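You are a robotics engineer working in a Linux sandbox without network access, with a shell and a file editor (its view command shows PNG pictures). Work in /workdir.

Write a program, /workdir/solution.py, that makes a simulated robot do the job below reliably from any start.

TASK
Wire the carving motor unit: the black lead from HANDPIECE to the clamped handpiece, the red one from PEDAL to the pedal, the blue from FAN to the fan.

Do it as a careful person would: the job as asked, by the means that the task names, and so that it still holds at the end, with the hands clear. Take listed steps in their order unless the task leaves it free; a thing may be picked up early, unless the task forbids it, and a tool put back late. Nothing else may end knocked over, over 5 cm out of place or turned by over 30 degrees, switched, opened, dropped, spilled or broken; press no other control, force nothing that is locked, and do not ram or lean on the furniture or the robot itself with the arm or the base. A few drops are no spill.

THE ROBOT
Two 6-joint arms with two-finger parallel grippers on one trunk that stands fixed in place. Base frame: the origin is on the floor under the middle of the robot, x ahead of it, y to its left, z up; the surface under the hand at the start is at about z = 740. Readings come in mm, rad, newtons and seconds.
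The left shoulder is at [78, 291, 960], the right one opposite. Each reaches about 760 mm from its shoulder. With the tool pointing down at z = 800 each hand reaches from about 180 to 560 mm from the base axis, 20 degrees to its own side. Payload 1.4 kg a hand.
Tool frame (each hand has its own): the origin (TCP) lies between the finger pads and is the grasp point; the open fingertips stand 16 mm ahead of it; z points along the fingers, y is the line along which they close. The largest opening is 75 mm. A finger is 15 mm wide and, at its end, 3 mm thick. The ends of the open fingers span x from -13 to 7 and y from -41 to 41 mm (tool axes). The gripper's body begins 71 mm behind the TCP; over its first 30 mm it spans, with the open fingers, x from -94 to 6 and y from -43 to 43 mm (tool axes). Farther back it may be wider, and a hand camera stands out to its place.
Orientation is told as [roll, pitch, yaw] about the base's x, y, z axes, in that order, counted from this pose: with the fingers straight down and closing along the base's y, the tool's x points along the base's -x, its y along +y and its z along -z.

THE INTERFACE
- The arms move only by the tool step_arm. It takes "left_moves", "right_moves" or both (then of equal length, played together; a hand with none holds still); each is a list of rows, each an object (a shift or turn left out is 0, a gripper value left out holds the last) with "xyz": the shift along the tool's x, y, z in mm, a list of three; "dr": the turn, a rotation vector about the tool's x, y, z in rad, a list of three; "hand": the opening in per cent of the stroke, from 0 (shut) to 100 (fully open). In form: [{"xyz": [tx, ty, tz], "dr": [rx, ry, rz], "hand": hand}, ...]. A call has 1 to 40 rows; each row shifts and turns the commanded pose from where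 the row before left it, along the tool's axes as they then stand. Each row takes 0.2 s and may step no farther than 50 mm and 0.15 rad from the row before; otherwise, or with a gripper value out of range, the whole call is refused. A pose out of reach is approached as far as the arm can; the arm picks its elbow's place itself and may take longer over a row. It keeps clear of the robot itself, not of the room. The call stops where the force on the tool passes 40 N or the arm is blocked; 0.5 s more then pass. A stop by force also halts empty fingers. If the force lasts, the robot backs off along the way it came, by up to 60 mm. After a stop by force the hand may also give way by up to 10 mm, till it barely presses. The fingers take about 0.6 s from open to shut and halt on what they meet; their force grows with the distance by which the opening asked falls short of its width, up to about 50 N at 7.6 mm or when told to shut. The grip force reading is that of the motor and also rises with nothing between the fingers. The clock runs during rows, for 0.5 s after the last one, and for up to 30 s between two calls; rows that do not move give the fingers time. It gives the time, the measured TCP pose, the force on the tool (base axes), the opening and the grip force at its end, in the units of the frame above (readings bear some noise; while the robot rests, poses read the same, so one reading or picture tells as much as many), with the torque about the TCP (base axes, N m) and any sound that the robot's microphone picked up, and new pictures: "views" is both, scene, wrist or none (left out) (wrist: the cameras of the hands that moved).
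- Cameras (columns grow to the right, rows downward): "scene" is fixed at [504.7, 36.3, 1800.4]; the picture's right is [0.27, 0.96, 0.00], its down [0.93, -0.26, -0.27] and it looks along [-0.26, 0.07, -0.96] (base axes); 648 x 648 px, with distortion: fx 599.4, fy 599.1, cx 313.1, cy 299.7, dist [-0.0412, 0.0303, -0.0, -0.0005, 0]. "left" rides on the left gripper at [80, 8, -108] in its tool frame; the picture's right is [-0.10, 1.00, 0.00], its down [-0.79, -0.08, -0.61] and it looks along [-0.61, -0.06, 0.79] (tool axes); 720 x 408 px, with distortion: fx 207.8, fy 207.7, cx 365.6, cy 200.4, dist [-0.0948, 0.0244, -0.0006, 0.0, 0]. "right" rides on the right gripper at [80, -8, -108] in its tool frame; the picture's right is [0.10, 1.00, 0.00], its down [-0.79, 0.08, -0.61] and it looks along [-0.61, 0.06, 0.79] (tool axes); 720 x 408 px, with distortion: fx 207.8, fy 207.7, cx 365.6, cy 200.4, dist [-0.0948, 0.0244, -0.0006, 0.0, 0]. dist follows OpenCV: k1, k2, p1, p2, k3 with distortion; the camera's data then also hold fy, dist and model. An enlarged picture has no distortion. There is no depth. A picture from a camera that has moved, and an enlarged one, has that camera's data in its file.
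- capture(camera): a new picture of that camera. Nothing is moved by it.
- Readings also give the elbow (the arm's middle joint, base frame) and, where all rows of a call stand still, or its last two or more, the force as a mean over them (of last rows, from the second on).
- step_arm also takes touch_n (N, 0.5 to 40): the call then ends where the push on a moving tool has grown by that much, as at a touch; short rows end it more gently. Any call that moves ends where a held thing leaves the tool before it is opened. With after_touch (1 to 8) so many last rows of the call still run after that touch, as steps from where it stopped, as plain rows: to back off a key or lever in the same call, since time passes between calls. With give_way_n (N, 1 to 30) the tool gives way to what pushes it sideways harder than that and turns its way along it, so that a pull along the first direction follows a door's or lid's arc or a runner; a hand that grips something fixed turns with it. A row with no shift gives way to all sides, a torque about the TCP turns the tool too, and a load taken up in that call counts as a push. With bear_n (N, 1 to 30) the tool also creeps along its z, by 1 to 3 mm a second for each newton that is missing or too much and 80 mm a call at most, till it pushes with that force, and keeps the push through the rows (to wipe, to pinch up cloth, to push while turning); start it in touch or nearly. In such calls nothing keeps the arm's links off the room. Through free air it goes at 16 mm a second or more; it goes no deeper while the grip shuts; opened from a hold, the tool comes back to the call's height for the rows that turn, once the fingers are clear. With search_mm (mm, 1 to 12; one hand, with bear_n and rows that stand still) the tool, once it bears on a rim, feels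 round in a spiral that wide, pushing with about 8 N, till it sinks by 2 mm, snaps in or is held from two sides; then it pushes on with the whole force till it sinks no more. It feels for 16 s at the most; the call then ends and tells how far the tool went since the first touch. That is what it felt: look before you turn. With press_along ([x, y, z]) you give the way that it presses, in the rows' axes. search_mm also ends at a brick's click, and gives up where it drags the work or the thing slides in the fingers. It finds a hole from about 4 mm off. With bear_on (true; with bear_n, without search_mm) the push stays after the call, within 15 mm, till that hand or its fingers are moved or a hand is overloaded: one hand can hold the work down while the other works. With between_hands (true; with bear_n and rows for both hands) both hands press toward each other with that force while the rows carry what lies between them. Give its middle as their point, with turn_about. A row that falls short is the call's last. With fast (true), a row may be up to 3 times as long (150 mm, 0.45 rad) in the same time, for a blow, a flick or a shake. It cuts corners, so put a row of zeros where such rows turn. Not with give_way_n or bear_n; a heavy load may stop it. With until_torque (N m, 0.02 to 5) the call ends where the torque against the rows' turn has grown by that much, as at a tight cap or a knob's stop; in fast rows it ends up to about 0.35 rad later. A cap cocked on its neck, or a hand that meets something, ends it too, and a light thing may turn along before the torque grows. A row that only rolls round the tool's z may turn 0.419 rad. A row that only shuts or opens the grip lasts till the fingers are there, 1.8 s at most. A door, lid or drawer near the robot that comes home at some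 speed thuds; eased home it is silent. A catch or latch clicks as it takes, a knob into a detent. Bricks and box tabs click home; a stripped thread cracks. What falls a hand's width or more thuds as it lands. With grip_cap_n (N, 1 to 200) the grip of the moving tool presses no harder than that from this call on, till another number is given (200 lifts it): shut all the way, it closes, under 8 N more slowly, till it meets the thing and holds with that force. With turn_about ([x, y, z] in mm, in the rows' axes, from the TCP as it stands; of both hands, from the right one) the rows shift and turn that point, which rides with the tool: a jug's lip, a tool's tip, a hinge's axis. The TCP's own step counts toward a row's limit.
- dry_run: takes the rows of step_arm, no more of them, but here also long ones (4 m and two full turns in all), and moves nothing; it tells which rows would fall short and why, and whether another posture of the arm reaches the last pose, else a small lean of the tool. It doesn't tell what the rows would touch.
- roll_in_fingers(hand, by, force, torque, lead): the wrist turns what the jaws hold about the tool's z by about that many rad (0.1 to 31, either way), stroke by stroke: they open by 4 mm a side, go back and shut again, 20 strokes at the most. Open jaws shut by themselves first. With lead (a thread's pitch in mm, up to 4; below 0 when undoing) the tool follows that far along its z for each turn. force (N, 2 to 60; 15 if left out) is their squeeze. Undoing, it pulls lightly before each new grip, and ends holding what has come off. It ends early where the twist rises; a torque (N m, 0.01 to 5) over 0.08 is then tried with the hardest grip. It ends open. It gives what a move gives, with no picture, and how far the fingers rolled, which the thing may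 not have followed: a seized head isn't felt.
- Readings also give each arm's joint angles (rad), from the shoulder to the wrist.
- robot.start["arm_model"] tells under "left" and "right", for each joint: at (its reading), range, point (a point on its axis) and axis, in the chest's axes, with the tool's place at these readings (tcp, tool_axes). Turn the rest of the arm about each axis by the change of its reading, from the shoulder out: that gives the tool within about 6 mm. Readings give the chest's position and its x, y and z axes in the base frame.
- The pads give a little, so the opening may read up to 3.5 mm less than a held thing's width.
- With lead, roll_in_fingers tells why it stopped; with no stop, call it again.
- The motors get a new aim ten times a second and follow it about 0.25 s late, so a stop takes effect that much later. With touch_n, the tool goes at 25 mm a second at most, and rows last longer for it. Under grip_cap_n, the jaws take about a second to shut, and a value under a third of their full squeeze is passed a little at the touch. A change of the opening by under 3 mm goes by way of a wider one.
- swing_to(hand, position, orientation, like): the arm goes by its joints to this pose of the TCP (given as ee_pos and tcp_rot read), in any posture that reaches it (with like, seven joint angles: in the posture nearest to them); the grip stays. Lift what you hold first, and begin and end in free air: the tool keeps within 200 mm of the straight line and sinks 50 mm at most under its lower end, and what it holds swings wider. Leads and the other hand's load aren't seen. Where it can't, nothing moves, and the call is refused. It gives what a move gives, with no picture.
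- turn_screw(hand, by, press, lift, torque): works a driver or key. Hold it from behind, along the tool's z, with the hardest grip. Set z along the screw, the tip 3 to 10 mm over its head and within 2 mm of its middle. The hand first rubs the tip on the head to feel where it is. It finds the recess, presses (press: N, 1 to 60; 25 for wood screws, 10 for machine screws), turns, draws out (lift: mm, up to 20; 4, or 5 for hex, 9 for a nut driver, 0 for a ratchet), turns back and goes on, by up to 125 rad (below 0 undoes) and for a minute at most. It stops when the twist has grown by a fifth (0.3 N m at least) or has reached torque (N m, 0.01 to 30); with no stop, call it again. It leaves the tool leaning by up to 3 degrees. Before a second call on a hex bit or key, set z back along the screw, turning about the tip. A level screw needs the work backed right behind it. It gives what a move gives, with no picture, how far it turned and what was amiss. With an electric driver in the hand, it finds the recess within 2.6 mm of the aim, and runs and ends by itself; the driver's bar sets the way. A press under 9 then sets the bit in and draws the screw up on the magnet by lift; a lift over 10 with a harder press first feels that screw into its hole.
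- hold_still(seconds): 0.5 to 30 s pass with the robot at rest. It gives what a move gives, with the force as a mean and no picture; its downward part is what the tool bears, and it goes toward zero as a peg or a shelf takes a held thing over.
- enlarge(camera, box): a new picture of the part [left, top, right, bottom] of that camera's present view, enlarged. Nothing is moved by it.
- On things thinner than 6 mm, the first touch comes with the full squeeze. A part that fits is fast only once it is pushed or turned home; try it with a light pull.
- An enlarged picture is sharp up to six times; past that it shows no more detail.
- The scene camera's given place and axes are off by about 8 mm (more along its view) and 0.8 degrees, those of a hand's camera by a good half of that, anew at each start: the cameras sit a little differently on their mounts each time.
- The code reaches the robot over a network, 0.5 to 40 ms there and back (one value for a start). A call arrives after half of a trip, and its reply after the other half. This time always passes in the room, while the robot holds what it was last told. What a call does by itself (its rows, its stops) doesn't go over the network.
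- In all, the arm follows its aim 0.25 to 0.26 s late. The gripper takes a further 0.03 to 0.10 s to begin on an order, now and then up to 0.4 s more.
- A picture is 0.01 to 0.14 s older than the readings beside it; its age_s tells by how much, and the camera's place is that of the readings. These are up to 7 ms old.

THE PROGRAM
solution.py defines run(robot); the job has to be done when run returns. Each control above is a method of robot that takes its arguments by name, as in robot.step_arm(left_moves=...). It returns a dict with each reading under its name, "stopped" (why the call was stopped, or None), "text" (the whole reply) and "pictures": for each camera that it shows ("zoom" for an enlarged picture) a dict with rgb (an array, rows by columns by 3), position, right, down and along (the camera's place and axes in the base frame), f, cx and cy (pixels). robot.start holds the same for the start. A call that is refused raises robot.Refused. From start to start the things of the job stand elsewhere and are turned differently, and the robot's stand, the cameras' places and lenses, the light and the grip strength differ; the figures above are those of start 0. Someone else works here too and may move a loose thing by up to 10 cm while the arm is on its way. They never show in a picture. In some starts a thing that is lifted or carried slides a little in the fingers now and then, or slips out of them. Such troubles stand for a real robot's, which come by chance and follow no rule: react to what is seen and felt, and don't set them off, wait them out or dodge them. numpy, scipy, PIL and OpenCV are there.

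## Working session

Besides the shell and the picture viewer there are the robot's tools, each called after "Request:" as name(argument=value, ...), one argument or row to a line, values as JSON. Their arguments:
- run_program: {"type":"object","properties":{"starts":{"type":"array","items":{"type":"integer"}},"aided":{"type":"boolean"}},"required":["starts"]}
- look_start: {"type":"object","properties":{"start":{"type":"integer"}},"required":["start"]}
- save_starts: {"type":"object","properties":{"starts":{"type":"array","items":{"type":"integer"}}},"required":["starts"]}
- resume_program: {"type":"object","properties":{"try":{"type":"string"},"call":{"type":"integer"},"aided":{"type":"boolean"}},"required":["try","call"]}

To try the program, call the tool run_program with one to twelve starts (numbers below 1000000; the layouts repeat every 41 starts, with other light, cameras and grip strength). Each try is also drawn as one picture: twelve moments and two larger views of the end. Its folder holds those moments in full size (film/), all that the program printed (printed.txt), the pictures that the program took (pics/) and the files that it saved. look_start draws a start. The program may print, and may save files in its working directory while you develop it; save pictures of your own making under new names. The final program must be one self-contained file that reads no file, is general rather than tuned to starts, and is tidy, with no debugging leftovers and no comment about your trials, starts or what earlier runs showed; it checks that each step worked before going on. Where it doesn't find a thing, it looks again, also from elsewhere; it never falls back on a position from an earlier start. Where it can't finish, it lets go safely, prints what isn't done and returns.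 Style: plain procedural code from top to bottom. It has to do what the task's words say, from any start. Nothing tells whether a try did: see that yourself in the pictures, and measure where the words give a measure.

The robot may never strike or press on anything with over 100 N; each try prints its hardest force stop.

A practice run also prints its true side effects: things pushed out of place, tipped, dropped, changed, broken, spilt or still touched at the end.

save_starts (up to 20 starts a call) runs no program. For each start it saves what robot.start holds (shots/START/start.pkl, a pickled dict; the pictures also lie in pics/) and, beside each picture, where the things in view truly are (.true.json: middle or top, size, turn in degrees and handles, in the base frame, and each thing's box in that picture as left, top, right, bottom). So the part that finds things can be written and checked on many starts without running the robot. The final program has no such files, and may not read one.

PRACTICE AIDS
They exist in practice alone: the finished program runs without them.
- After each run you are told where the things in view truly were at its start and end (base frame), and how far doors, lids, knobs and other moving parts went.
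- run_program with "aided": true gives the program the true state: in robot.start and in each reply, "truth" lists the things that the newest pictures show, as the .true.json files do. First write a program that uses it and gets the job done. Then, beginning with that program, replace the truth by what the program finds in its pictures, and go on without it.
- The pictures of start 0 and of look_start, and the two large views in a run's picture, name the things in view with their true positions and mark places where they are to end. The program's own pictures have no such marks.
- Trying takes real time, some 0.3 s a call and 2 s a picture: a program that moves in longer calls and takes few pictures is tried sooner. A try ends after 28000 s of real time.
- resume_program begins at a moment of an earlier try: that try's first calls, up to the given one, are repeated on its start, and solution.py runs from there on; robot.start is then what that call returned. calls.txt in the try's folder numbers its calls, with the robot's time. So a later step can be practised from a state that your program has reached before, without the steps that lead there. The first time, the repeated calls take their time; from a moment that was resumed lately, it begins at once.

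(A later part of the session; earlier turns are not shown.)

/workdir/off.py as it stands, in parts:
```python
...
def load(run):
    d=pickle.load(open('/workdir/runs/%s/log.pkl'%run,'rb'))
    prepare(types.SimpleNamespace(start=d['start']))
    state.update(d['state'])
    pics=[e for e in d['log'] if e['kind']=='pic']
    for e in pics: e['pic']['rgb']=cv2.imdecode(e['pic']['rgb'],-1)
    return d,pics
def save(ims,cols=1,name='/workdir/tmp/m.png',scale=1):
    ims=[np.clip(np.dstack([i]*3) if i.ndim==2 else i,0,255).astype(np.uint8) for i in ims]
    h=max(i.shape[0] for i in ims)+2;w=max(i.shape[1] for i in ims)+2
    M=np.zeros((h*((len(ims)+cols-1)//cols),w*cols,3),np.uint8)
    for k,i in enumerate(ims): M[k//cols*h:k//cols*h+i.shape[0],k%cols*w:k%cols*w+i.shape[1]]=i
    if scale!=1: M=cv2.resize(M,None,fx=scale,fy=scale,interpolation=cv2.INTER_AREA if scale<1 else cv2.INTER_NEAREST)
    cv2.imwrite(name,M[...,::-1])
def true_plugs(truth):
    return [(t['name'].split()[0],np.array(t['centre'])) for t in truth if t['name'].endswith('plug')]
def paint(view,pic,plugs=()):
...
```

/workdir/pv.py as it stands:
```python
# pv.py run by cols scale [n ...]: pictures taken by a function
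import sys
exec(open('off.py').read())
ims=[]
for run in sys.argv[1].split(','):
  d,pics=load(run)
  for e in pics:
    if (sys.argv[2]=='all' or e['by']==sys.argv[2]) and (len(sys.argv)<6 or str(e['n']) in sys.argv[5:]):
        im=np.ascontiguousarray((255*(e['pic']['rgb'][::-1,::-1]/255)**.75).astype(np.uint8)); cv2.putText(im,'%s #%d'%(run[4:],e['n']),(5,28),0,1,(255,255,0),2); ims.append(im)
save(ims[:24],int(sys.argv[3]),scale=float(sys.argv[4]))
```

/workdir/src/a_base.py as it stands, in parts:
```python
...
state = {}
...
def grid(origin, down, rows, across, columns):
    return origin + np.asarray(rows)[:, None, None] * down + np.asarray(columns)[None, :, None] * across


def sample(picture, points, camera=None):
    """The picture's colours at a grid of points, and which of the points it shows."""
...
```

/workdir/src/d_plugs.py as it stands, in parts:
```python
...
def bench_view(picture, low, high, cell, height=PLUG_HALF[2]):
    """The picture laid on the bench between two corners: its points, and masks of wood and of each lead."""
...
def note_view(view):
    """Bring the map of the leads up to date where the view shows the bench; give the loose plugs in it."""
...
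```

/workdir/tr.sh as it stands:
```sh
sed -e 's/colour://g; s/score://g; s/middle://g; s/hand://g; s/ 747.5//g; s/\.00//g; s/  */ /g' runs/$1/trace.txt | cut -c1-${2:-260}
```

```bash
cd /workdir && sh tr.sh 012_start12 230 | head -150
```

```text
#38 t=55 survey_sockets() -> True
#44 t=70 map_bench() -> {black:({black,0.70,[412.9 306.1],yaw:91.50}, {black,0.69,[ 467.9 -156.9 ],yaw:-72}),red:({red,0.76,[503.9 193.1],yaw:81}, {red,0.70,[ 437.9 -267.9 ],yaw:-96}),blue:({blue,0.75,[526.9 478.1],yaw:73.50}, {bl
#47 t=80 touch_bench(left) -> None
#50 t=90 touch_bench(right) -> None
#56 t=101 map_bench() -> {black:({black,0.74,[413.5 305.4],yaw:90}, {black,0.68,[ 465.5 -155.6 ],yaw:-72}),red:({red,0.75,[503.5 193.4],yaw:81}, {red,0.68,[ 436.5 -265.6 ],yaw:-96}),blue:({blue,0.74,[526.5 477.4],yaw:73.50}, {blue
#56 t=101 plan_shift(FAN) -> ({left,lean:15,ahead:3.50,roll:0,flip:0,lift:4}, [460.6 242.5], -60)
#58 t=107 look_near(left, blue) -> {blue,0.85,[414. 29.4],yaw:-108}
 true [419.0, 29.0, 748.0] 88 err [-5. 0.4 -0.5]
#61 t=113 set_gap(left) -> 13.90
 pose ([415.6 31.3 763.4], att[ -15. 1. -108.]) tip z 6.0
#62 t=116 pick() -> ([ 1.8 -0. 15.9], [-1. 0. 0.3])
#65 t=122 set_gap(left) -> 27.90
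 pose ([457.8 245.4 759.9], att[-15. -0. -60.]) tip z 2.6
#67 t=125 look_near(left, blue) -> {blue,0.82,[477.6 220.5],yaw:-13.50}
 true [481.0, 219.0, 749.0] 86 err [-3.4 1.5 -1.5]
#74 t=139 map_bench() -> {black:({black,0.68,[ 466.5 -155.6 ],yaw:-70.50}, {black,0.65,[412.5 305.4],yaw:88.50}),red:({red,0.75,[505.5 193.4],yaw:79.50}, {red,0.69,[ 437.5 -265.6 ],yaw:-96}),blue:({blue,0.75,[477.5 222.4],yaw:-16.
#74 t=139 plan_shift(PEDAL) -> ({left,lean:30,ahead:5,roll:0,flip:0,lift:4}, [492.7 83.7], 40)
#76 t=145 look_near(left, red) -> {red,0.91,[503. 196.4],yaw:81}
 true [509.0, 192.0, 747.0] 90 err [-6. 4.4 0.5]
#79 t=151 set_gap(left) -> 13.90
 pose ([503.2 191.8 762.4], att[-30. -0. 81.]) tip z 5.0
#80 t=154 pick() -> ([ 3.6 0. 15.1], [-0.9 0. 0.5])
#83 t=160 set_gap(left) -> 27.90
 pose ([488.3 81.2 760. ], att[-30. 0. 40.]) tip z 2.6
#85 t=162 look_near(left, red) -> {red,0.91,[498.7 100.2],yaw:48}
 true [498.0, 92.0, 747.0] 90 err [0.7 8.2 0.5]
#92 t=176 map_bench() -> {black:({black,0.67,[412.5 306.4],yaw:88.50}, {black,0.65,[ 466.5 -156.6 ],yaw:-70.50}),red:({red,0.75,[493.5 89.4],yaw:48}, {red,0.70,[ 421.5 -287.6 ],yaw:-90}),blue:({blue,0.75,[476.5 223.4],yaw:-15}, {b
#92 t=176 plan_plugging(HANDPIECE) -> None
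#92 t=176 plan_shift(HANDPIECE) -> ({left,lean:15,ahead:3.50,roll:0,flip:0,lift:4}, [445.9 163.3], 40)
#94 t=182 look_near(left, black) -> {black,0.75,[414.5 306.4],yaw:90}
 true [418.0, 303.0, 747.0] 90 err [-3.5 3.4 0.5]
#97 t=188 set_gap(left) -> 13.90
 pose ([415.2 304.1 762. ], att[-15. -0. 90.]) tip z 4.7
#98 t=190 pick() -> ([ 1.6 0. 14.6], [-1. -0. 0.3])
#101 t=197 set_gap(left) -> 27.90
 pose ([444.5 159.9 762. ], att[-15. -0. 40.]) tip z 4.7
#103 t=200 look_near(left, black) -> {black,0.85,[447.4 167.8],yaw:37.50}
 true [448.0, 161.0, 747.0] 90 err [-0.6 6.8 0.5]
#104 t=203 plan_plugging(HANDPIECE) -> {left,lean:44,ahead:11,roll:0,flip:0,lift:0}
#106 t=206 look_near(left, black) -> {black,0.84,[447.4 165.3],yaw:36}
 true [448.0, 161.0, 747.0] 90 err [-0.6 4.3 0.5]
#109 t=213 set_gap(left) -> 13.90
 pose ([441.7 157.6 757.9], att[-44. -0. 36.]) tip z 1.5
#110 t=215 pick() -> ([-0.4 0. 12.8], [-0.7 -0. 0.7])
#112 t=217 sight_socket(left, HANDPIECE) -> None
 socket [560.9 163.3 780.7] tcp [502.9 164.8 821.4] true plug ([511.0, 159.0, 810.0], 93)
#114 t=219 sight_socket(left, HANDPIECE) -> [561.1 163.8 780.4]
 socket [561.1 163.4 780.5] tcp [504.7 188.4 822.6] true plug ([513.0, 184.0, 812.0], 93)
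#116 t=226 line_up(left) -> [ 0. -0.3 -1.2]
 #117 232.6 ['the left tool went since the first touch: [6.9, -0.1, 0.9]', 'heard: snap', 'stopped in row 10 (left hand): it sank and bears again, or is held from two sides; the commanded pose is now the measured one']
#117 t=233 press_home(left) -> True
 pose ([535.4 164. 790.5], att[-44. 1. -0.]) gap 13.9 force [-2.7, -0.3, 3.1]
#118 t=234 set_gap(left) -> 27.90
 pose ([535.1 163.1 790.5], att[-44. 1. -0.]) tip z 33.9
#126 t=250 map_bench() -> {black:({black,0.66,[ 478. -188. ],yaw:-49.50}),red:({red,0.74,[500. 147. ],yaw:81}, {red,0.71,[ 422. -290. ],yaw:-93}),blue:({blue,0.74,[499. 211. ],yaw:-1.50}, {blue,0.66,[538. 541. ],yaw:84})}
#126 t=250 plan_plugging(handpiece) -> {right,lean:36,ahead:11,roll:0,flip:0,lift:0}
#128 t=254 look_near(right, black) -> {black,0.87,[ 482. -189.5 ],yaw:-52.50}
 true [480.0, -184.0, 748.0] 89 err [ 2. -5.5 -0.5]
#131 t=260 set_gap(right) -> 13.90
 pose ([ 478.4 -179.5 760.4], att[-36. 0. -52.]) tip z 3.3
#132 t=263 pick() -> ([-2.5 -0. 13.7], [-0.8 -0. 0.6])
#134 t=265 sight_socket(right, handpiece) -> None
 socket [528. -50.9 785.5] tcp [473.7 -52. 829.1] true plug ([482.0, -52.0, 816.0], 91)
#136 t=267 sight_socket(right, handpiece) -> [527.4 -51.1 784.7]
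 socket [527.4 -51.1 785.2] tcp [473.9 -27.6 826.8] true plug ([482.0, -27.0, 815.0], 90)
#138 t=274 line_up(right) -> [ 0. -0.7 -0.4]
 #139 293.7 ['the right tool went since the first touch: [1.6, -1.8, 0.3]']
#139 t=294 press_home(right) -> False
 pose ([506.7 -57.8 782.2], att[-26. -6. 3.]) gap 13.9 force [-17.8, -8.0, 7.6]
#144 t=311 line_up(right) -> [ 0. -5.6 -19.1]
 #145 327.9 ['the right tool went since the first touch: [0.1, -0.3, -0.3]']
#145 t=328 press_home(right) -> False
 pose ([505.5 -52.6 781.2], att[-27. -9. 1.]) gap 13.9 force [-12.3, -7.9, 3.8]
 #148 335.2 ["right hand out of reach, approached as far as the arm can: row 2 (row 2: the arm can't take that pose from this posture; short by 31.0 mm and 0.017 rad)"]
#149 t=337 set_gap(right) -> 27.90
 pose ([512.3 14. 851.9], att[-37. 3. -40.]) tip z 94.5
#151 t=339 look_near(right, black) -> None
 true [522.0, 2.0, 751.0] 90 err None
#159 t=354 map_bench() -> {black:({black,0.65,[522.4 3. ],yaw:6}),red:({red,0.75,[501.4 148. ],yaw:82.50}, {red,0.71,[ 423.4 -287. ],yaw:-93}),blue:({blue,0.73,[498.4 210. ],yaw:-1.50}, {blue,0.67,[537.4 540. ],yaw:84})}
#159 t=354 plan_plugging(handpiece) -> None
#159 t=354 plan_shift(handpiece) -> ({left,lean:30,ahead:5,roll:0,flip:0,lift:4}, [427.4 -51.1], -40)
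#161 t=360 look_near(left, black) -> {black,0.86,[521.9 3.5],yaw:3}
 true [522.0, 2.0, 751.0] 90 err [-0.1 1.5 -3.5]
#164 t=366 set_gap(left) -> 13.90
 pose ([517.3 2.2 763.3], att[-30. -0. 3.]) tip z 5.9
#165 t=369 pick() -> ([ 3.9 0. 16. ], [-0.9 -0. 0.5])
#168 t=375 set_gap(left) -> 27.90
 pose ([423.9 -47.6 759.6], att[-30. -0. -40.]) tip z 2.2
#170 t=378 look_near(left, black) -> {black,0.86,[428.9 -50.6],yaw:-37.50}
 true [428.0, -48.0, 747.0] 90 err [ 0.9 -2.6 0.5]
#171 t=382 plan_plugging(handpiece) -> {right,lean:36,ahead:11,roll:0,flip:0,lift:0}
#173 t=386 look_near(right, black) -> {black,0.87,[428.4 -51.6],yaw:-36}
 true [428.0, -48.0, 747.0] 90 err [ 0.4 -3.6 0.5]
#176 t=392 set_gap(right) -> 13.90
 pose ([419.2 -41.8 759.5], att[-37. 0. -36.]) tip z 2.4
#177 t=394 pick() -> ([-4.8 -0. 15.5], [-0.8 -0. 0.6])
#179 t=397 sight_socket(right, handpiece) -> None
 socket [527.4 -51.1 785.2] tcp [466.7 -53.1 829.1] true plug ([477.0, -49.0, 817.0], 92)
#181 t=398 sight_socket(right, handpiece) -> [526.8 -50.7 785.2]
 socket [526.8 -51.1 785. ] tcp [463. -20.7 828. ] true plug ([475.0, -19.0, 817.0], 93)
#182 t=403 line_up(right) -> [ 0. -0.6 0.5]
 #183 412.1 ['the right tool went since the first touch: [9.3, 2.4, -10.2]', 'stopped in row 10 (right hand): it sank and bears again, or is held from two sides; the commanded pose is now the measured one']
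#183 t=412 press_home(right) -> False
 pose ([500.7 -49.8 784. ], att[-27. -3. 3.]) gap 13.9 force [1.7, 1.8, 0.0]
#187 t=422 line_up(right) -> [ 0. -0.4 0.3]
 #188 433.8 ['the right tool went since the first touch: [5.1, -1.4, 6.0]', 'stopped in row 10 (right hand): it sank and bears again, or is held from two sides; the commanded pose is now the measured one']
#188 t=434 press_home(right) -> False
 pose ([497.3 -53.7 800.6], att[-30. -4. 2.]) gap 13.9 force [1.8, 1.7, 1.5]
#192 t=444 set_gap(right) -> 27.90
 pose ([417.3 -46.1 759.4], att[-36. -0. -40.]) tip z 2.4
#194 t=446 look_near(right, black) -> {black,0.86,[427.3 -55.6],yaw:-36}
 true [426.0, -50.0, 747.0] 90 err [ 1.3 -5.6 0.5]
#201 t=461 map_bench() -> {black:({black,0.71,[424.8 -51. ],yaw:-31.50}),red:({red,0.73,[501.8 146. ],yaw:81}, {red,0.69,[ 422.8 -287. ],yaw:-93}),blue:({blue,0.74,[499.8 210. ],yaw:-1.50}, {blue,0.66,[538.8 541. ],yaw:85.50})}
#201 t=461 plan_plugging(handpiece) -> {right,lean:36,ahead:11,roll:0,flip:0,lift:0}
#203 t=466 look_near(right, black) -> {black,0.85,[424.8 -52.5],yaw:-34.50}
 true [426.0, -50.0, 747.0] 90 err [-1.2 -2.5 0.5]
#206 t=471 set_gap(right) -> 13.90
 pose ([416.3 -47. 757.9], att[-36. 0. -34.]) tip z 0.9
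#207 t=474 pick() -> ([-2.5 0. 13.7], [-0.8 -0. 0.6])
#209 t=476 sight_socket(right, handpiece) -> None
 socket [526.8 -51.1 785. ] tcp [472.2 -51.1 830.3] true plug ([483.0, -48.0, 819.0], 92)
#211 t=478 sight_socket(right, handpiece) -> [526.9 -50.7 785.3]
 socket [526.9 -51.2 785. ] tcp [471.1 -22.8 829.2] true plug ([483.0, -21.0, 818.0], 92)
#213 t=485 line_up(right) -> [ 0. -0. -0.5]
 #214 489.6 ['the right tool went since the first touch: [9.1, -3.0, -5.6]', 'stopped in row 10 (right hand): it sank and bears again, or is held from two sides; the commanded pose is now the measured one']
#214 t=490 press_home(right) -> False
 pose ([500.4 -52.4 779.2], att[-30. -3. 2.]) gap 13.9 force [2.4, 2.6, 1.3]
#216 t=494 line_up(right) -> [0. 0.7 1.3]
 #217 499.2 ['the right tool went since the first touch: [10.0, -2.1, -6.6]', 'stopped in row 10 (right hand): it sank and bears again, or is held from two sides; the commanded pose is now the measured one']
#217 t=499 press_home(right) -> False
 pose ([501.4 -52.3 779.1], att[-28. -3. 3.]) gap 13.9 force [2.1, 1.7, 0.0]
#221 t=510 set_gap(right) -> 27.90
 pose ([415.6 -48.2 758.5], att[-36. -1. -40.]) tip z 1.3
#223 t=512 look_near(right, black) -> {black,0.87,[427.9 -54.7],yaw:-37.50}
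 true [426.0, -50.0, 747.0] 90 err [ 1.9 -4.7 0.5]
#230 t=526 map_bench() -> {black:({black,0.71,[424.9 -51. ],yaw:-34.50}),red:({red,0.73,[500.9 146. ],yaw:81}, {red,0.70,[ 423.9 -286. ],yaw:-93}),blue:({blue,0.74,[498.9 210. ],yaw:-1.50}, {blue,0.66,[538.9 540. ],yaw:85.50})}
#230 t=526 plan_plugging(handpiece) -> {right,lean:36,ahead:11,roll:0,flip:0,lift:0}
#232 t=531 look_near(right, black) -> {black,0.85,[423.9 -52.5],yaw:-37.50}
 true [426.0, -50.0, 747.0] 90 err [-2.1 -2.5 0.5]
#235 t=537 set_gap(right) -> 13.90
 pose ([416.5 -47. 757.4], att[-37. -0. -37.]) tip z 0.4
#236 t=540 pick() -> ([-1.7 0. 13.1], [-0.8 -0. 0.6])
#238 t=542 sight_socket(right, handpiece) -> None
 socket [526.9 -51.2 785. ] tcp [471.7 -51.9 829.2] true plug ([482.0, -48.0, 818.0], 93)
#240 t=544 sight_socket(right, handpiece) -> [526.9 -51. 785.1]
 socket [526.9 -51.2 785. ] tcp [472.7 -24.3 828.4] true plug ([485.0, -22.0, 818.0], 93)
#241 t=548 line_up(right) -> [ 0. 0.3 -0. ]
 #242 552.7 ['the right tool went since the first touch: [9.1, -2.7, -6.7]', 'stopped in row 10 (right hand): it sank and bears again, or is held from two sides; the commanded pose is now the measured one']
#242 t=553 press_home(right) -> False
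 pose ([500.5 -52.4 779.1], att[-31. -3. 2.]) gap 13.9 force [0.7, 0.4, -0.3]
```

View /workdir/start0/pics/000_scene.png

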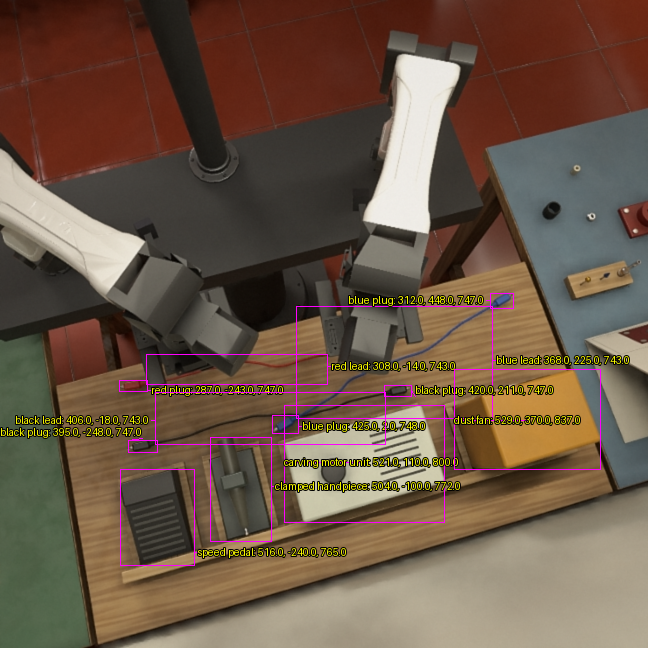

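```bash
cd /workdir && for r in 012_start17 012_start8; do echo == $r; sh tr.sh $r 330 | grep -v "^ pose\|set_gap\|sight_socket\|^ socket\|pick()" | head -48; done; ls runs/012_start17 runs/012_start17/film
```

```text
== 012_start17
#38 t=56 survey_sockets() -> True
#44 t=69 map_bench() -> {black:({black,0.72,[276.4 198. ],yaw:94.50}, {black,0.61,[ 353.4 -260. ],yaw:-84}),red:({red,0.78,[370.4 125. ],yaw:75}, {red,0.75,[ 267.4 -328. ],yaw:-100.50}),blue:({blue,0.68,[259.4 -9. ],yaw:-99}, {blue,0.67,[326.4 452. ],yaw:81})}
#47 t=77 touch_bench(left) -> None
#50 t=85 touch_bench(right) -> None
#56 t=95 map_bench() -> {black:({black,0.71,[274.4 198.7],yaw:96}, {black,0.58,[ 353.4 -260.3 ],yaw:-84}),red:({red,0.79,[369.4 125.7],yaw:75}, {red,0.73,[ 267.4 -328.3 ],yaw:-100.50}),blue:({blue,0.68,[258.4 -10.3],yaw:-99}, {blue,0.68,[325.4 452.7],yaw:81})}
#56 t=95 plan_shift(FAN) -> ({left,lean:15,ahead:3.50,roll:0,flip:0,lift:4}, [321.9 233.6], -40)
#58 t=101 look_near(left, blue) -> {blue,0.90,[258.4 -7.3],yaw:-99}
 true [266.0, -8.0, 747.0] 90 err [-7.6 0.7 0.5]
#67 t=119 look_near(left, blue) -> None
 true [294.0, 301.0, 749.0] 98 err None
#74 t=132 map_bench() -> {black:({black,0.67,[273.4 198.7],yaw:103.50}, {black,0.62,[ 353.4 -259.3 ],yaw:-82.50}),red:({red,0.78,[368.4 124.7],yaw:75}, {red,0.74,[ 267.4 -328.3 ],yaw:-100.50}),blue:({blue,0.80,[287.4 305.7],yaw:30}, {blue,0.69,[306.4 429.7],yaw:109.50})}
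#74 t=132 plan_shift(PEDAL) -> ({right,lean:15,ahead:3.50,roll:-12,flip:0,lift:2.50}, [263.8 35.1], 80)
#76 t=138 look_near(right, red) -> {red,0.92,[369.9 124.2],yaw:76.50}
 true [376.0, 122.0, 747.0] 90 err [-6.1 2.2 0.5]
#85 t=154 look_near(right, red) -> {red,0.92,[254.3 61.1],yaw:118.50}
 true [259.0, 57.0, 747.0] 90 err [-4.7 4.1 0.5]
#92 t=168 map_bench() -> {black:({black,0.66,[274.4 198.7],yaw:96}, {black,0.60,[ 352.4 -259.3 ],yaw:-82.50}),red:({red,0.76,[252.4 56.7],yaw:118.50}, {red,0.59,[ 256.4 -358.3 ],yaw:-114}),blue:({blue,0.80,[287.4 305.7],yaw:30}, {blue,0.69,[305.4 429.7],yaw:109.50})}
#92 t=168 plan_plugging(HANDPIECE) -> None
#92 t=168 plan_shift(HANDPIECE) -> ({right,lean:30,ahead:5,roll:0,flip:0,lift:4}, [322.9 94.7], 40)
#94 t=174 look_near(right, black) -> {black,0.90,[268.9 203.2],yaw:105}
 true [279.0, 196.0, 748.0] 89 err [-10.1 7.2 -0.5]
#103 t=193 look_near(right, black) -> {black,0.75,[328.4 154.2],yaw:78}
 true [328.0, 147.0, 747.0] 90 err [0.4 7.2 0.5]
#104 t=197 plan_plugging(HANDPIECE) -> {right,lean:44,ahead:11,roll:0,flip:0,lift:0}
#106 t=201 look_near(right, black) -> {black,0.84,[321.4 157.7],yaw:82.50}
 true [328.0, 147.0, 747.0] 90 err [-6.6 10.7 0.5]
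#114 t=220 line_up(right) -> [0. 0.4 1.2]
 #115 231.2 ['the right tool went since the first touch: [6.9, -0.4, 1.1]', 'heard: snap', 'stopped in row 10 (right hand): it sank and bears again, or is held from two sides; the commanded pose is now the measured one']
#115 t=231 press_home(right) -> True
#124 t=248 map_bench() -> {black:({black,0.59,[ 349.5 -271. ],yaw:-81}),red:({red,0.73,[247.5 67. ],yaw:115.50}, {red,0.61,[ 256.5 -357. ],yaw:-114}),blue:({blue,0.78,[285.5 304. ],yaw:33}, {blue,0.67,[305.5 427. ],yaw:109.50})}
#124 t=248 plan_plugging(handpiece) -> {right,lean:18,ahead:11,roll:0,flip:0,lift:0}
#126 t=253 look_near(right, black) -> {black,0.83,[ 349.5 -272.5 ],yaw:-84}
 true [354.0, -271.0, 747.0] 90 err [-4.5 -1.5 0.5]
#135 t=270 line_up(right) -> [ 0. -0. 1.]
 #136 288.9 ['the right tool went since the first touch: [5.8, -1.0, 6.1]']
#136 t=289 press_home(right) -> False
#141 t=306 line_up(right) -> [ 0. -2. 2.2]
 #142 322.3 ['the right tool went since the first touch: [2.7, -2.8, 5.4]']
#142 t=322 press_home(right) -> False
#148 t=337 look_near(right, black) -> None
 true [437.0, -166.0, 748.0] 90 err None
 #149 338.3 ['right hand out of reach, approached as far as the arm can: row 2 (row 2: joint 4 at its end (1 is at the shoulder); short by 20.0 mm and 0.017 rad)']
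#156 t=349 map_bench() -> {black:(),red:({red,0.72,[254.5 65.1],yaw:118.50}, {red,0.64,[ 255.5 -356.9 ],yaw:-112.50}),blue:({blue,0.78,[284.5 304.1],yaw:33}, {blue,0.68,[303.5 427.1],yaw:111})}
#162 t=360 map_bench() -> {black:(),red:({red,0.75,[255.5 64.1],yaw:120}, {red,0.56,[ 256.5 -358.9 ],yaw:-112.50}),blue:({blue,0.78,[284.5 304.1],yaw:33}, {blue,0.72,[303.5 427.1],yaw:111})}
#168 t=370 map_bench() -> {black:(),red:({red,0.75,[256.5 67.1],yaw:120}, {red,0.64,[ 256.5 -357.9 ],yaw:-114}),blue:({blue,0.76,[285.5 303.1],yaw:33}, {blue,0.63,[304.5 427.1],yaw:109.50})}
#174 t=381 map_bench() -> {black:(),red:({red,0.74,[257.5 66.1],yaw:117}, {red,0.62,[ 256.5 -357.9 ],yaw:-112.50}),blue:({blue,0.77,[285.5 304.1],yaw:33}, {blue,0.68,[304.5 427.1],yaw:109.50})}
#180 t=391 map_bench() -> {black:(),red:({red,0.75,[256.5 64.1],yaw:118.50}, {red,0.57,[ 256.5 -358.9 ],yaw:-114}),blue:({blue,0.76,[284.5 305.1],yaw:34.50}, {blue,0.71,[304.5 427.1],yaw:111})}
#186 t=401 map_bench() -> {black:(),red:({red,0.74,[256.5 67.1],yaw:120}, {red,0.65,[ 255.5 -357.9 ],yaw:-114}),blue:({blue,0.75,[284.5 303.1],yaw:34.50}, {blue,0.63,[304.5 426.1],yaw:109.50})}
== 012_start8
#38 t=54 survey_sockets() -> True
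#44 t=67 map_bench() -> {black:({black,0.61,[379.6 180.8],yaw:105}, {black,0.54,[ 424.6 -276.2 ],yaw:-88.50}),red:({red,0.80,[ 359.6 -284.2 ],yaw:-87}, {red,0.77,[414.6 156.8],yaw:102}),blue:({blue,0.69,[430.6 294.8],yaw:84}, {blue,0.65,[ 386.6 -153.2 ],yaw:-81})}
#47 t=77 touch_bench(left) -> None
#50 t=87 touch_bench(right) -> None
#56 t=97 map_bench() -> {black:({black,0.60,[379. 181.6],yaw:105}, {black,0.56,[ 426. -274.4 ],yaw:-88.50}),red:({red,0.81,[ 361. -283.4 ],yaw:-87}, {red,0.77,[414. 156.6],yaw:102}),blue:({blue,0.69,[430. 294.6],yaw:84}, {blue,0.67,[ 388. -152.4 ],yaw:-81})}
#56 t=97 plan_shift(FAN) -> ({right,lean:15,ahead:3.50,roll:0,flip:0,lift:4}, [351.5 89.1], -40)
#58 t=102 look_near(right, blue) -> {blue,0.87,[ 386.5 -153.9 ],yaw:-81}
 true [384.0, -151.0, 747.0] 90 err [ 2.5 -2.9 0.5]
#67 t=120 look_near(right, blue) -> {blue,0.81,[352. 93.1],yaw:18}
 true [347.0, 98.0, 747.0] 90 err [ 5. -4.9 0.5]
#74 t=135 map_bench() -> {black:({black,0.62,[383. 181.6],yaw:99}, {black,0.55,[ 425. -274.4 ],yaw:-88.50}),red:({red,0.83,[409. 162.6],yaw:64.50}, {red,0.80,[ 360. -282.4 ],yaw:-84}),blue:({blue,0.74,[349. 98.6],yaw:18}, {blue,0.68,[415. 279.6],yaw:115.50})}
#74 t=135 plan_shift(PEDAL) -> ({left,lean:30,ahead:5,roll:0,flip:0,lift:4}, [366.5 -69.3], 40)
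#76 t=140 look_near(left, red) -> {red,0.91,[410.5 165.6],yaw:64.50}
 true [406.0, 164.0, 748.0] 87 err [ 4.5 1.6 -0.5]
#85 t=158 look_near(left, red) -> {red,0.88,[403.5 -45.3],yaw:24}
 true [390.0, -53.0, 751.0] 86 err [13.5 7.7 -3.5]
#92 t=172 map_bench() -> {black:({black,0.59,[380. 183.6],yaw:96}, {black,0.56,[ 425. -274.4 ],yaw:-88.50}),red:({red,0.77,[ 371. -341.4 ],yaw:-58.50}, {red,0.76,[395. -53.4],yaw:27}),blue:({blue,0.67,[420. 280.6],yaw:96}, {blue,0.67,[271. 35.6],yaw:91.50})}
#92 t=172 plan_plugging(HANDPIECE) -> {right,lean:44,ahead:11,roll:0,flip:0,lift:0}
#94 t=177 look_near(right, black) -> {black,0.81,[374.5 188.6],yaw:100.50}
 true [377.0, 181.0, 747.0] 90 err [-2.5 7.6 0.5]
#103 t=199 line_up(right) -> [-0. 0.7 0.1]
 #104 217.1 ['the right tool went since the first touch: [2.1, -3.4, 2.9]']
#104 t=217 press_home(right) -> False
#109 t=233 line_up(right) -> [ 0. -1.8 0.8]
 #110 242.0 ['the right tool went since the first touch: [2.8, -0.4, 0.5]', 'heard: snap', 'stopped in row 10 (right hand): it sank and bears again, or is held from two sides; the commanded pose is now the measured one']
#110 t=242 press_home(right) -> True
#119 t=259 map_bench() -> {black:({black,0.58,[ 428.3 -328.1 ],yaw:-100.50}),red:({red,0.78,[391.3 -61.1],yaw:25.50}, {red,0.76,[ 371.3 -340.1 ],yaw:-58.50}),blue:({blue,0.68,[418.3 277.9],yaw:96}, {blue,0.67,[270.3 32.9],yaw:93})}
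#119 t=259 plan_plugging(handpiece) -> None
#119 t=259 plan_shift(handpiece) -> None
#125 t=271 map_bench() -> {black:({black,0.57,[ 429.3 -329.1 ],yaw:-99}),red:({red,0.78,[392.3 -62.1],yaw:25.50}, {red,0.76,[ 372.3 -340.1 ],yaw:-58.50}),blue:({blue,0.69,[419.3 277.9],yaw:96}, {blue,0.68,[270.3 32.9],yaw:93})}
#125 t=271 plan_plugging(handpiece) -> None
#125 t=271 plan_shift(handpiece) -> None
#131 t=283 map_bench() -> {black:({black,0.60,[ 430.3 -329.1 ],yaw:-91.50}),red:({red,0.78,[391.3 -62.1],yaw:27}, {red,0.76,[ 372.3 -340.1 ],yaw:-58.50}),blue:({blue,0.69,[418.3 277.9],yaw:96}, {blue,0.68,[270.3 32.9],yaw:93})}
#131 t=283 plan_plugging(handpiece) -> None
#131 t=283 plan_shift(handpiece) -> None
#137 t=296 map_bench() -> {black:({black,0.61,[ 427.3 -329.1 ],yaw:-100.50}),red:({red,0.79,[391.3 -62.1],yaw:25.50}, {red,0.77,[ 370.3 -340.1 ],yaw:-58.50}),blue:({blue,0.68,[270.3 32.9],yaw:93}, {blue,0.68,[418.3 278.9],yaw:96})}
#137 t=296 plan_plugging(handpiece) -> None
#137 t=296 plan_shift(handpiece) -> None
#143 t=308 map_bench() -> {black:({black,0.61,[ 428.3 -329.1 ],yaw:-99}),red:({red,0.78,[391.3 -62.1],yaw:25.50}, {red,0.77,[ 371.3 -340.1 ],yaw:-58.50}),blue:({blue,0.69,[419.3 277.9],yaw:96}, {blue,0.68,[271.3 31.9],yaw:93})}
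#143 t=308 plan_plugging(handpiece) -> None
#143 t=308 plan_shift(handpiece) -> None
#149 t=320 map_bench() -> {black:({black,0.57,[ 427.3 -330.1 ],yaw:-100.50}),red:({red,0.78,[392.3 -62.1],yaw:25.50}, {red,0.77,[ 371.3 -340.1 ],yaw:-58.50}),blue:({blue,0.67,[419.3 277.9],yaw:96}, {blue,0.66,[270.3 32.9],yaw:93})}
#149 t=320 plan_plugging(handpiece) -> None
#149 t=320 plan_shift(handpiece) -> None
#155 t=332 map_bench() -> {black:({black,0.61,[ 430.3 -329.1 ],yaw:-93}),red:({red,0.78,[392.3 -61.1],yaw:25.50}, {red,0.76,[ 371.3 -339.1 ],yaw:-58.50}),blue:({blue,0.68,[270.3 32.9],yaw:93}, {blue,0.68,[419.3 277.9],yaw:96})}
#155 t=332 plan_plugging(handpiece) -> None
#155 t=332 plan_shift(handpiece) -> None
#161 t=345 map_bench() -> {black:({black,0.61,[ 431.3 -330.1 ],yaw:-91.50}),red:({red,0.79,[392.3 -62.1],yaw:25.50}, {red,0.76,[ 372.3 -340.1 ],yaw:-58.50}),blue:({blue,0.69,[419.3 277.9],yaw:96}, {blue,0.66,[270.3 33.9],yaw:93})}
runs/012_start17:
calls.txt
film
film.png
log.pkl
pics
printed.txt
solution.py
trace.txt

runs/012_start17/film:
00_0s.png
01_23s.png
02_45s.png
03_75s.png
04_101s.png
05_119s.png
06_154s.png
07_186s.png
08_232s.png
09_306s.png
10_360s.png
11_443s.png
```

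```bash
cd /workdir && python pv.py 012_start12 map_bench 4 0.5 && python - <<'P'
import cv2
m=cv2.imread('/workdir/tmp/m.png'); print(m.shape); cv2.imwrite('/workdir/tmp/m.png',m[:m.shape[0]*4//6])
P
```

```text
(1239, 1444, 3)
```

View /workdir/tmp/m.png

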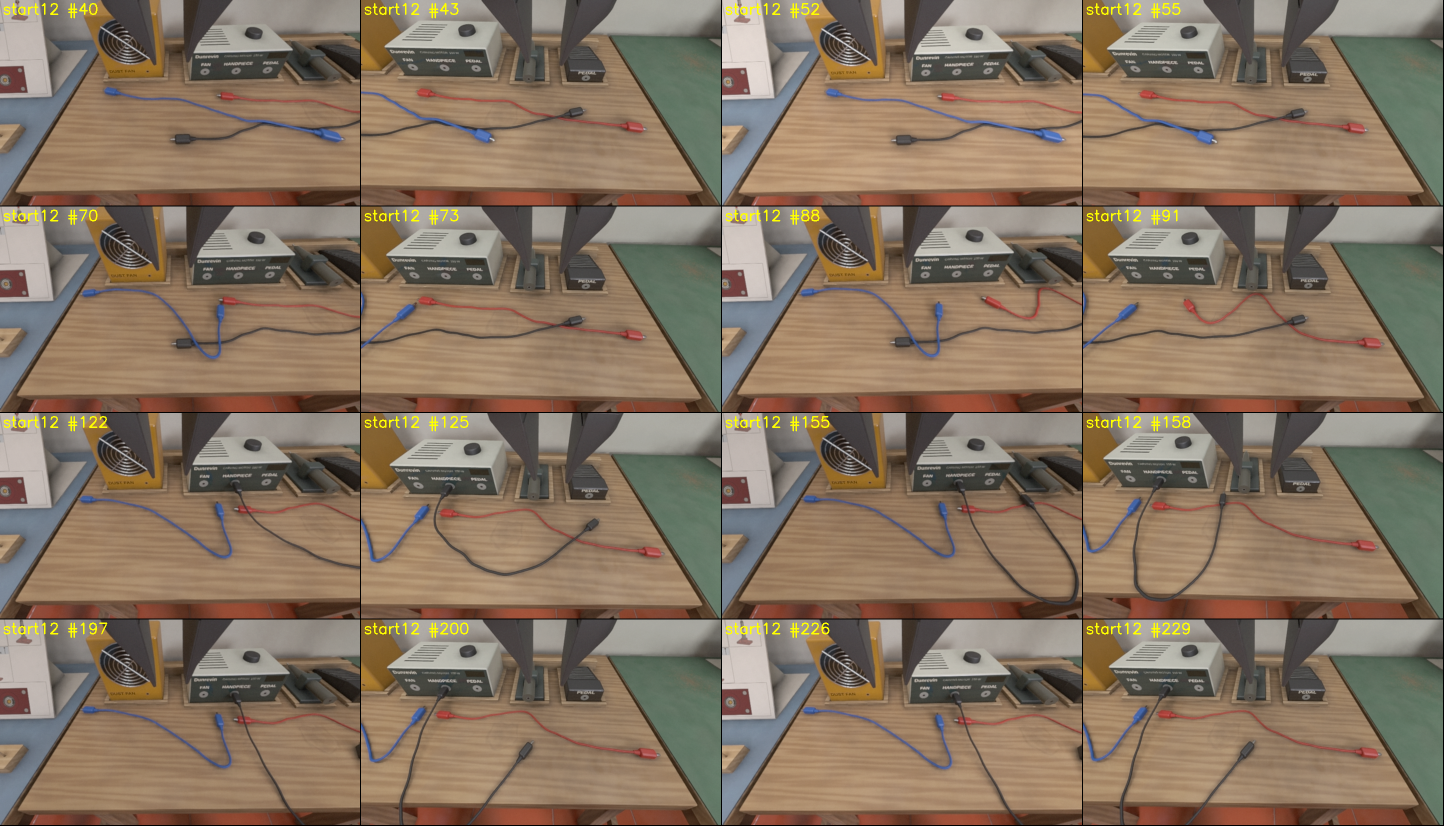

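```bash
cd /workdir && cat > t20.py <<'P'
import sys
exec(open('off.py').read())
ims=[]
for run in sys.argv[1].split(','):
    d,pics=load(run)
    M=[e for e in pics if e['by']=='map_bench']
    for k in map(int,sys.argv[2].split(',')):
      for e in M[2*k:2*k+2]:
        state.update(errors=e['errors'],sockets=e['sockets'],plugged=e['plugged'])
        S=np.array(list(state['sockets'].values())); low,high=S.min(0)-[200,160,0],S.max(0)+[0,210,0]
        v=bench_view(e['pic'],low,high,1); P=note_view(v)
        print(run,e['n'],[(p['colour'],round(float(p['score']),2)) for p in P])
        ims.append(paint(v,e['pic'],P))
save(ims,2)
P
python t20.py 012_start8,012_start17 0,5
```

```text
012_start8 40 [('black', 0.62), ('red', 0.77), ('blue', 0.76), ('blue', 0.74)]
012_start8 43 [('black', 0.56), ('red', 0.85), ('red', 0.82), ('blue', 0.7)]
012_start8 121 [('red', 0.81), ('blue', 0.75), ('blue', 0.74)]
012_start8 124 [('black', 0.62), ('red', 0.86), ('red', 0.82), ('blue', 0.73)]
012_start17 40 [('black', 0.76), ('red', 0.85), ('blue', 0.77), ('blue', 0.76)]
012_start17 43 [('black', 0.67), ('black', 0.64), ('red', 0.86), ('red', 0.84), ('blue', 0.74)]
012_start17 152 [('red', 0.81), ('blue', 0.8), ('blue', 0.76)]
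012_start17 155 [('red', 0.82), ('red', 0.75)]
```

View /workdir/tmp/m.png

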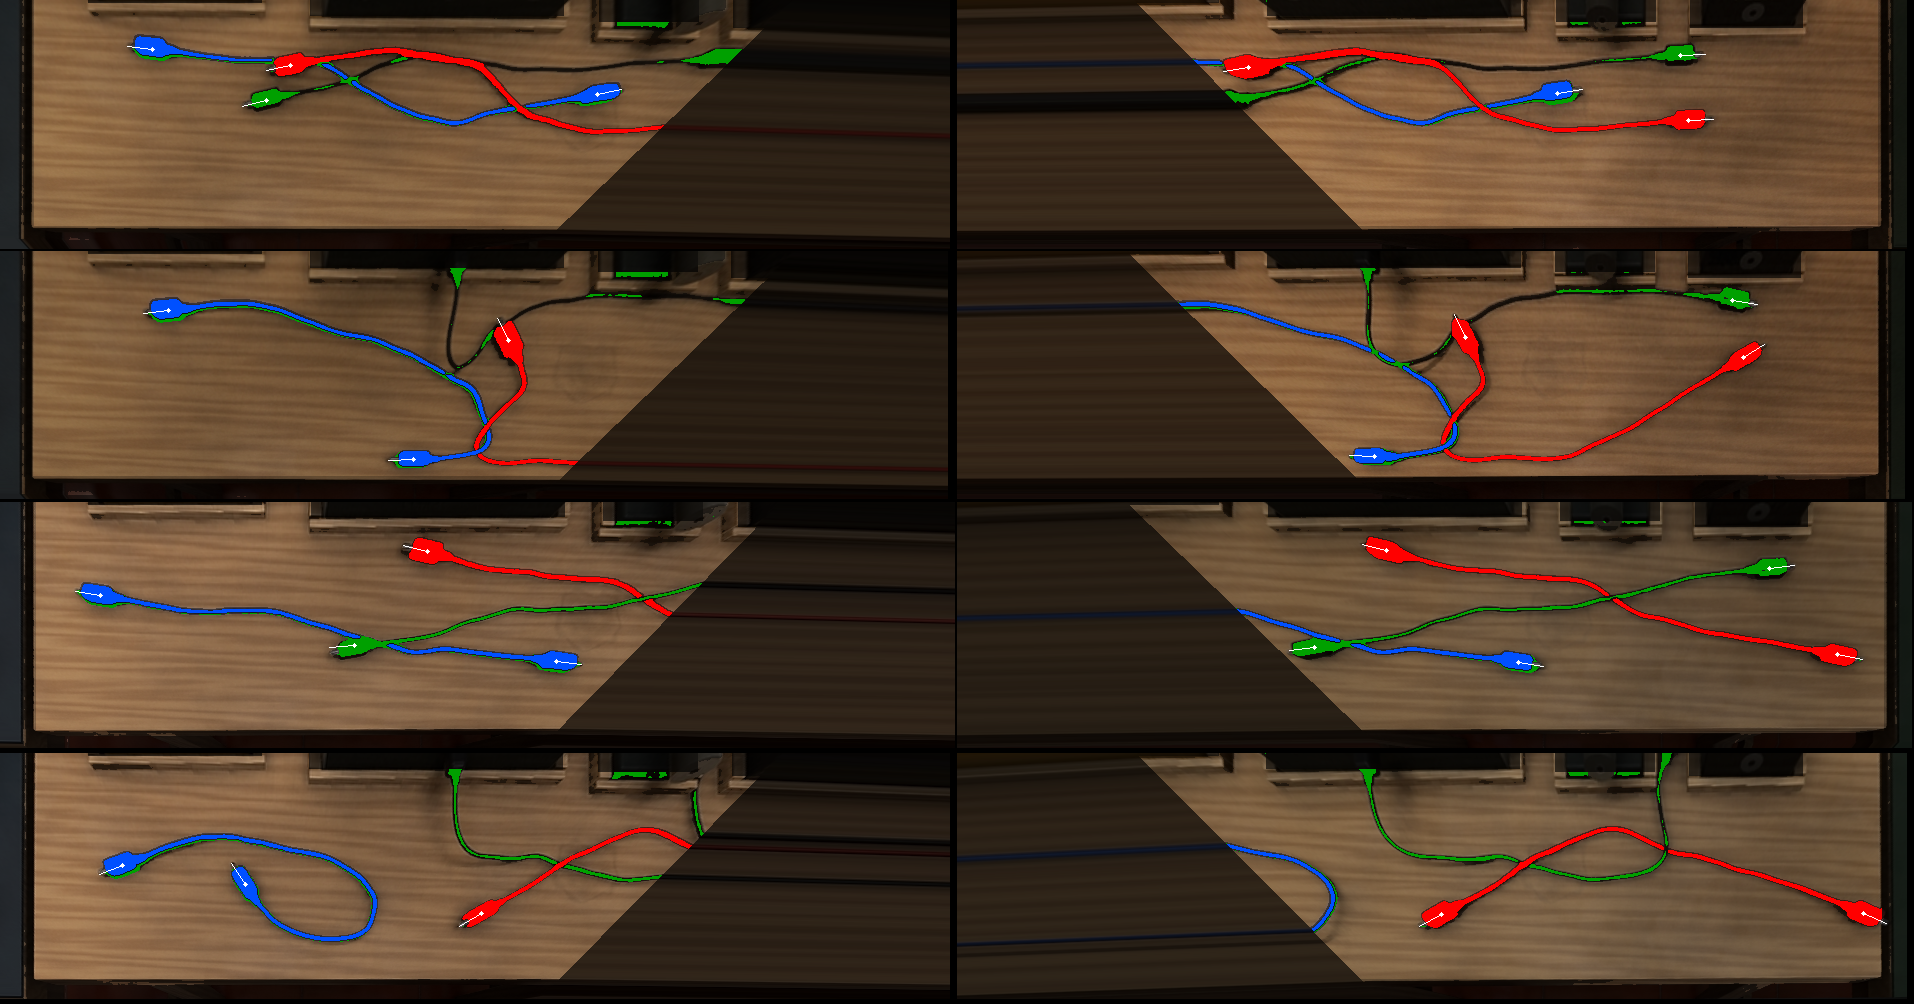

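```bash
cd /workdir && cat > t21.py <<'P'
exec(open('off.py').read())
ims=[]
for run in ['011_start%d'%s for s in (0,5,8,10,12,17)]:
    d,pics=load(run)
    M=[e for e in pics if e['by']=='map_bench'][:2]
    T=true_plugs(d['start']['truth']) if 'truth' in d['start'] else None
    row=[]
    for e in M:
        S=np.array(list(state['sockets'].values())); low,high=S.min(0)-[200,160,0],S.max(0)+[0,210,0]
        v=bench_view(e['pic'],low,high,1); P=note_view(v)
        P=sorted(P,key=lambda p:abs(p['middle'][1]-v['eye'][1])-300*(p['colour']=='black'))[:3]
        P+=P[:3-len(P)]
        c=sample(e['pic'],v['points'])[0]
        print(run,'wood',np.median(c[v['wood']],0),'black',np.median(c[v['black']],0),'blue',np.median(c[v['blue']],0),'red',np.median(c[v['red']],0))
        for p in P:
            g=grid(p['middle'],-X,np.arange(-25,25,.33),-Y,np.arange(-45,45,.33))
            ims.append(255*(sample(e['pic'],g)[0]/200)**0.6)
save(ims,6)
P
python t21.py
```

```text
Traceback (most recent call last):
  File "/workdir/t21.py", line 18, in <module>
    save(ims,6)
    ~~~~^^^^^^^
  File "<string>", line 18, in save
ValueError: max() iterable argument is empty
```

View /workdir/tmp/m.png

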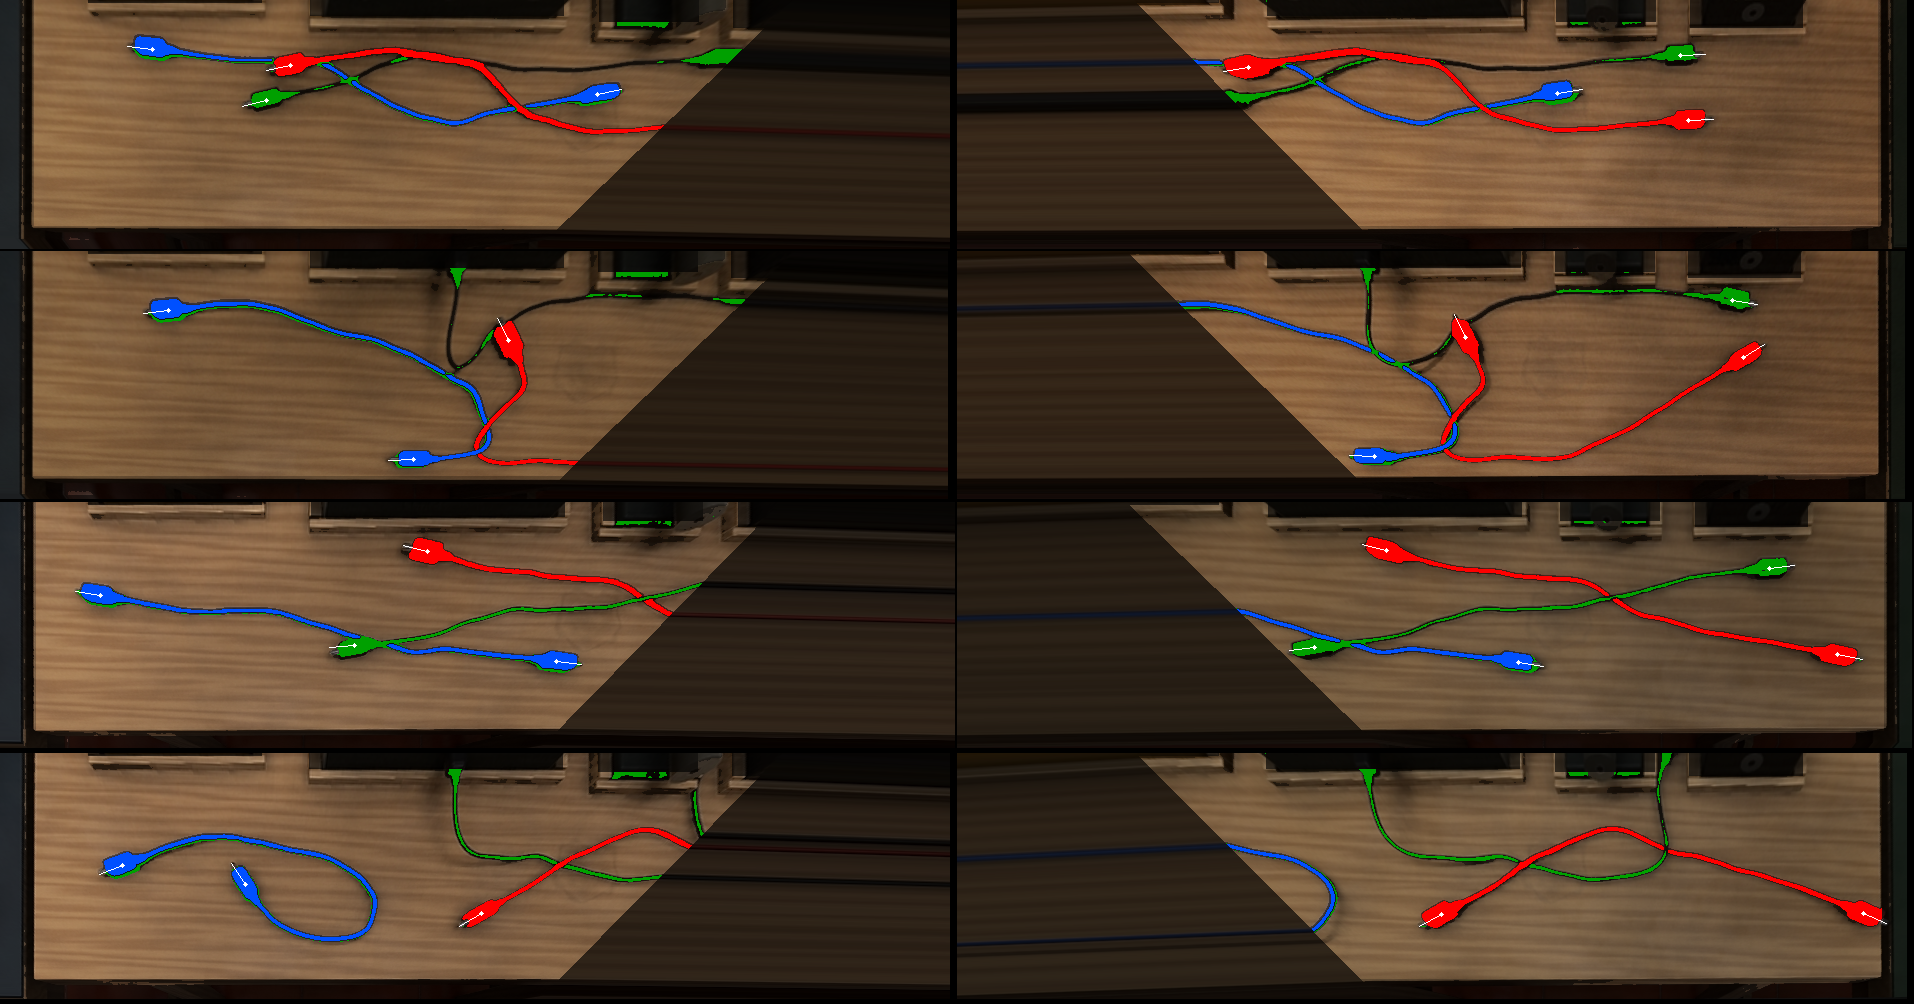

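```bash
cd /workdir && sed -i "s/\['011_start%d'%s for s in (0,5,8,10,12,17)\]/['012_start%d'%s for s in (0,8,12,17)]/" t21.py && python t21.py && cp tmp/m.png tmp/a.png
```

```text
012_start0 wood [137. 104.  69.] black [41. 36. 31.] blue [ 48.  66. 104.] red [131.  44.  32.]
012_start0 wood [117.  94.  65.] black [41. 38. 35.] blue [ 52.  65. 102.] red [130.  49.  39.]
012_start8 wood [125.  92.  60.] black [34. 29. 26.] blue [43. 58. 92.] red [103.  36.  26.]
012_start8 wood [121.  87.  58.] black [37. 31. 27.] blue [48. 63. 99.] red [124.  40.  30.]
012_start12 wood [125.  94.  68.] black [45. 40. 39.] blue [ 52.  64. 109.] red [131.  52.  44.]
012_start12 wood [133. 104.  76.] black [47. 42. 38.] blue [ 54.  75. 131.] red [138.  52.  44.]
012_start17 wood [130.  97.  69.] black [36. 31. 29.] blue [ 46.  65. 111.] red [111.  37.  29.]
012_start17 wood [99. 78. 55.] black [31. 28. 25.] blue [ 38.  56. 100.] red [98. 34. 28.]
```

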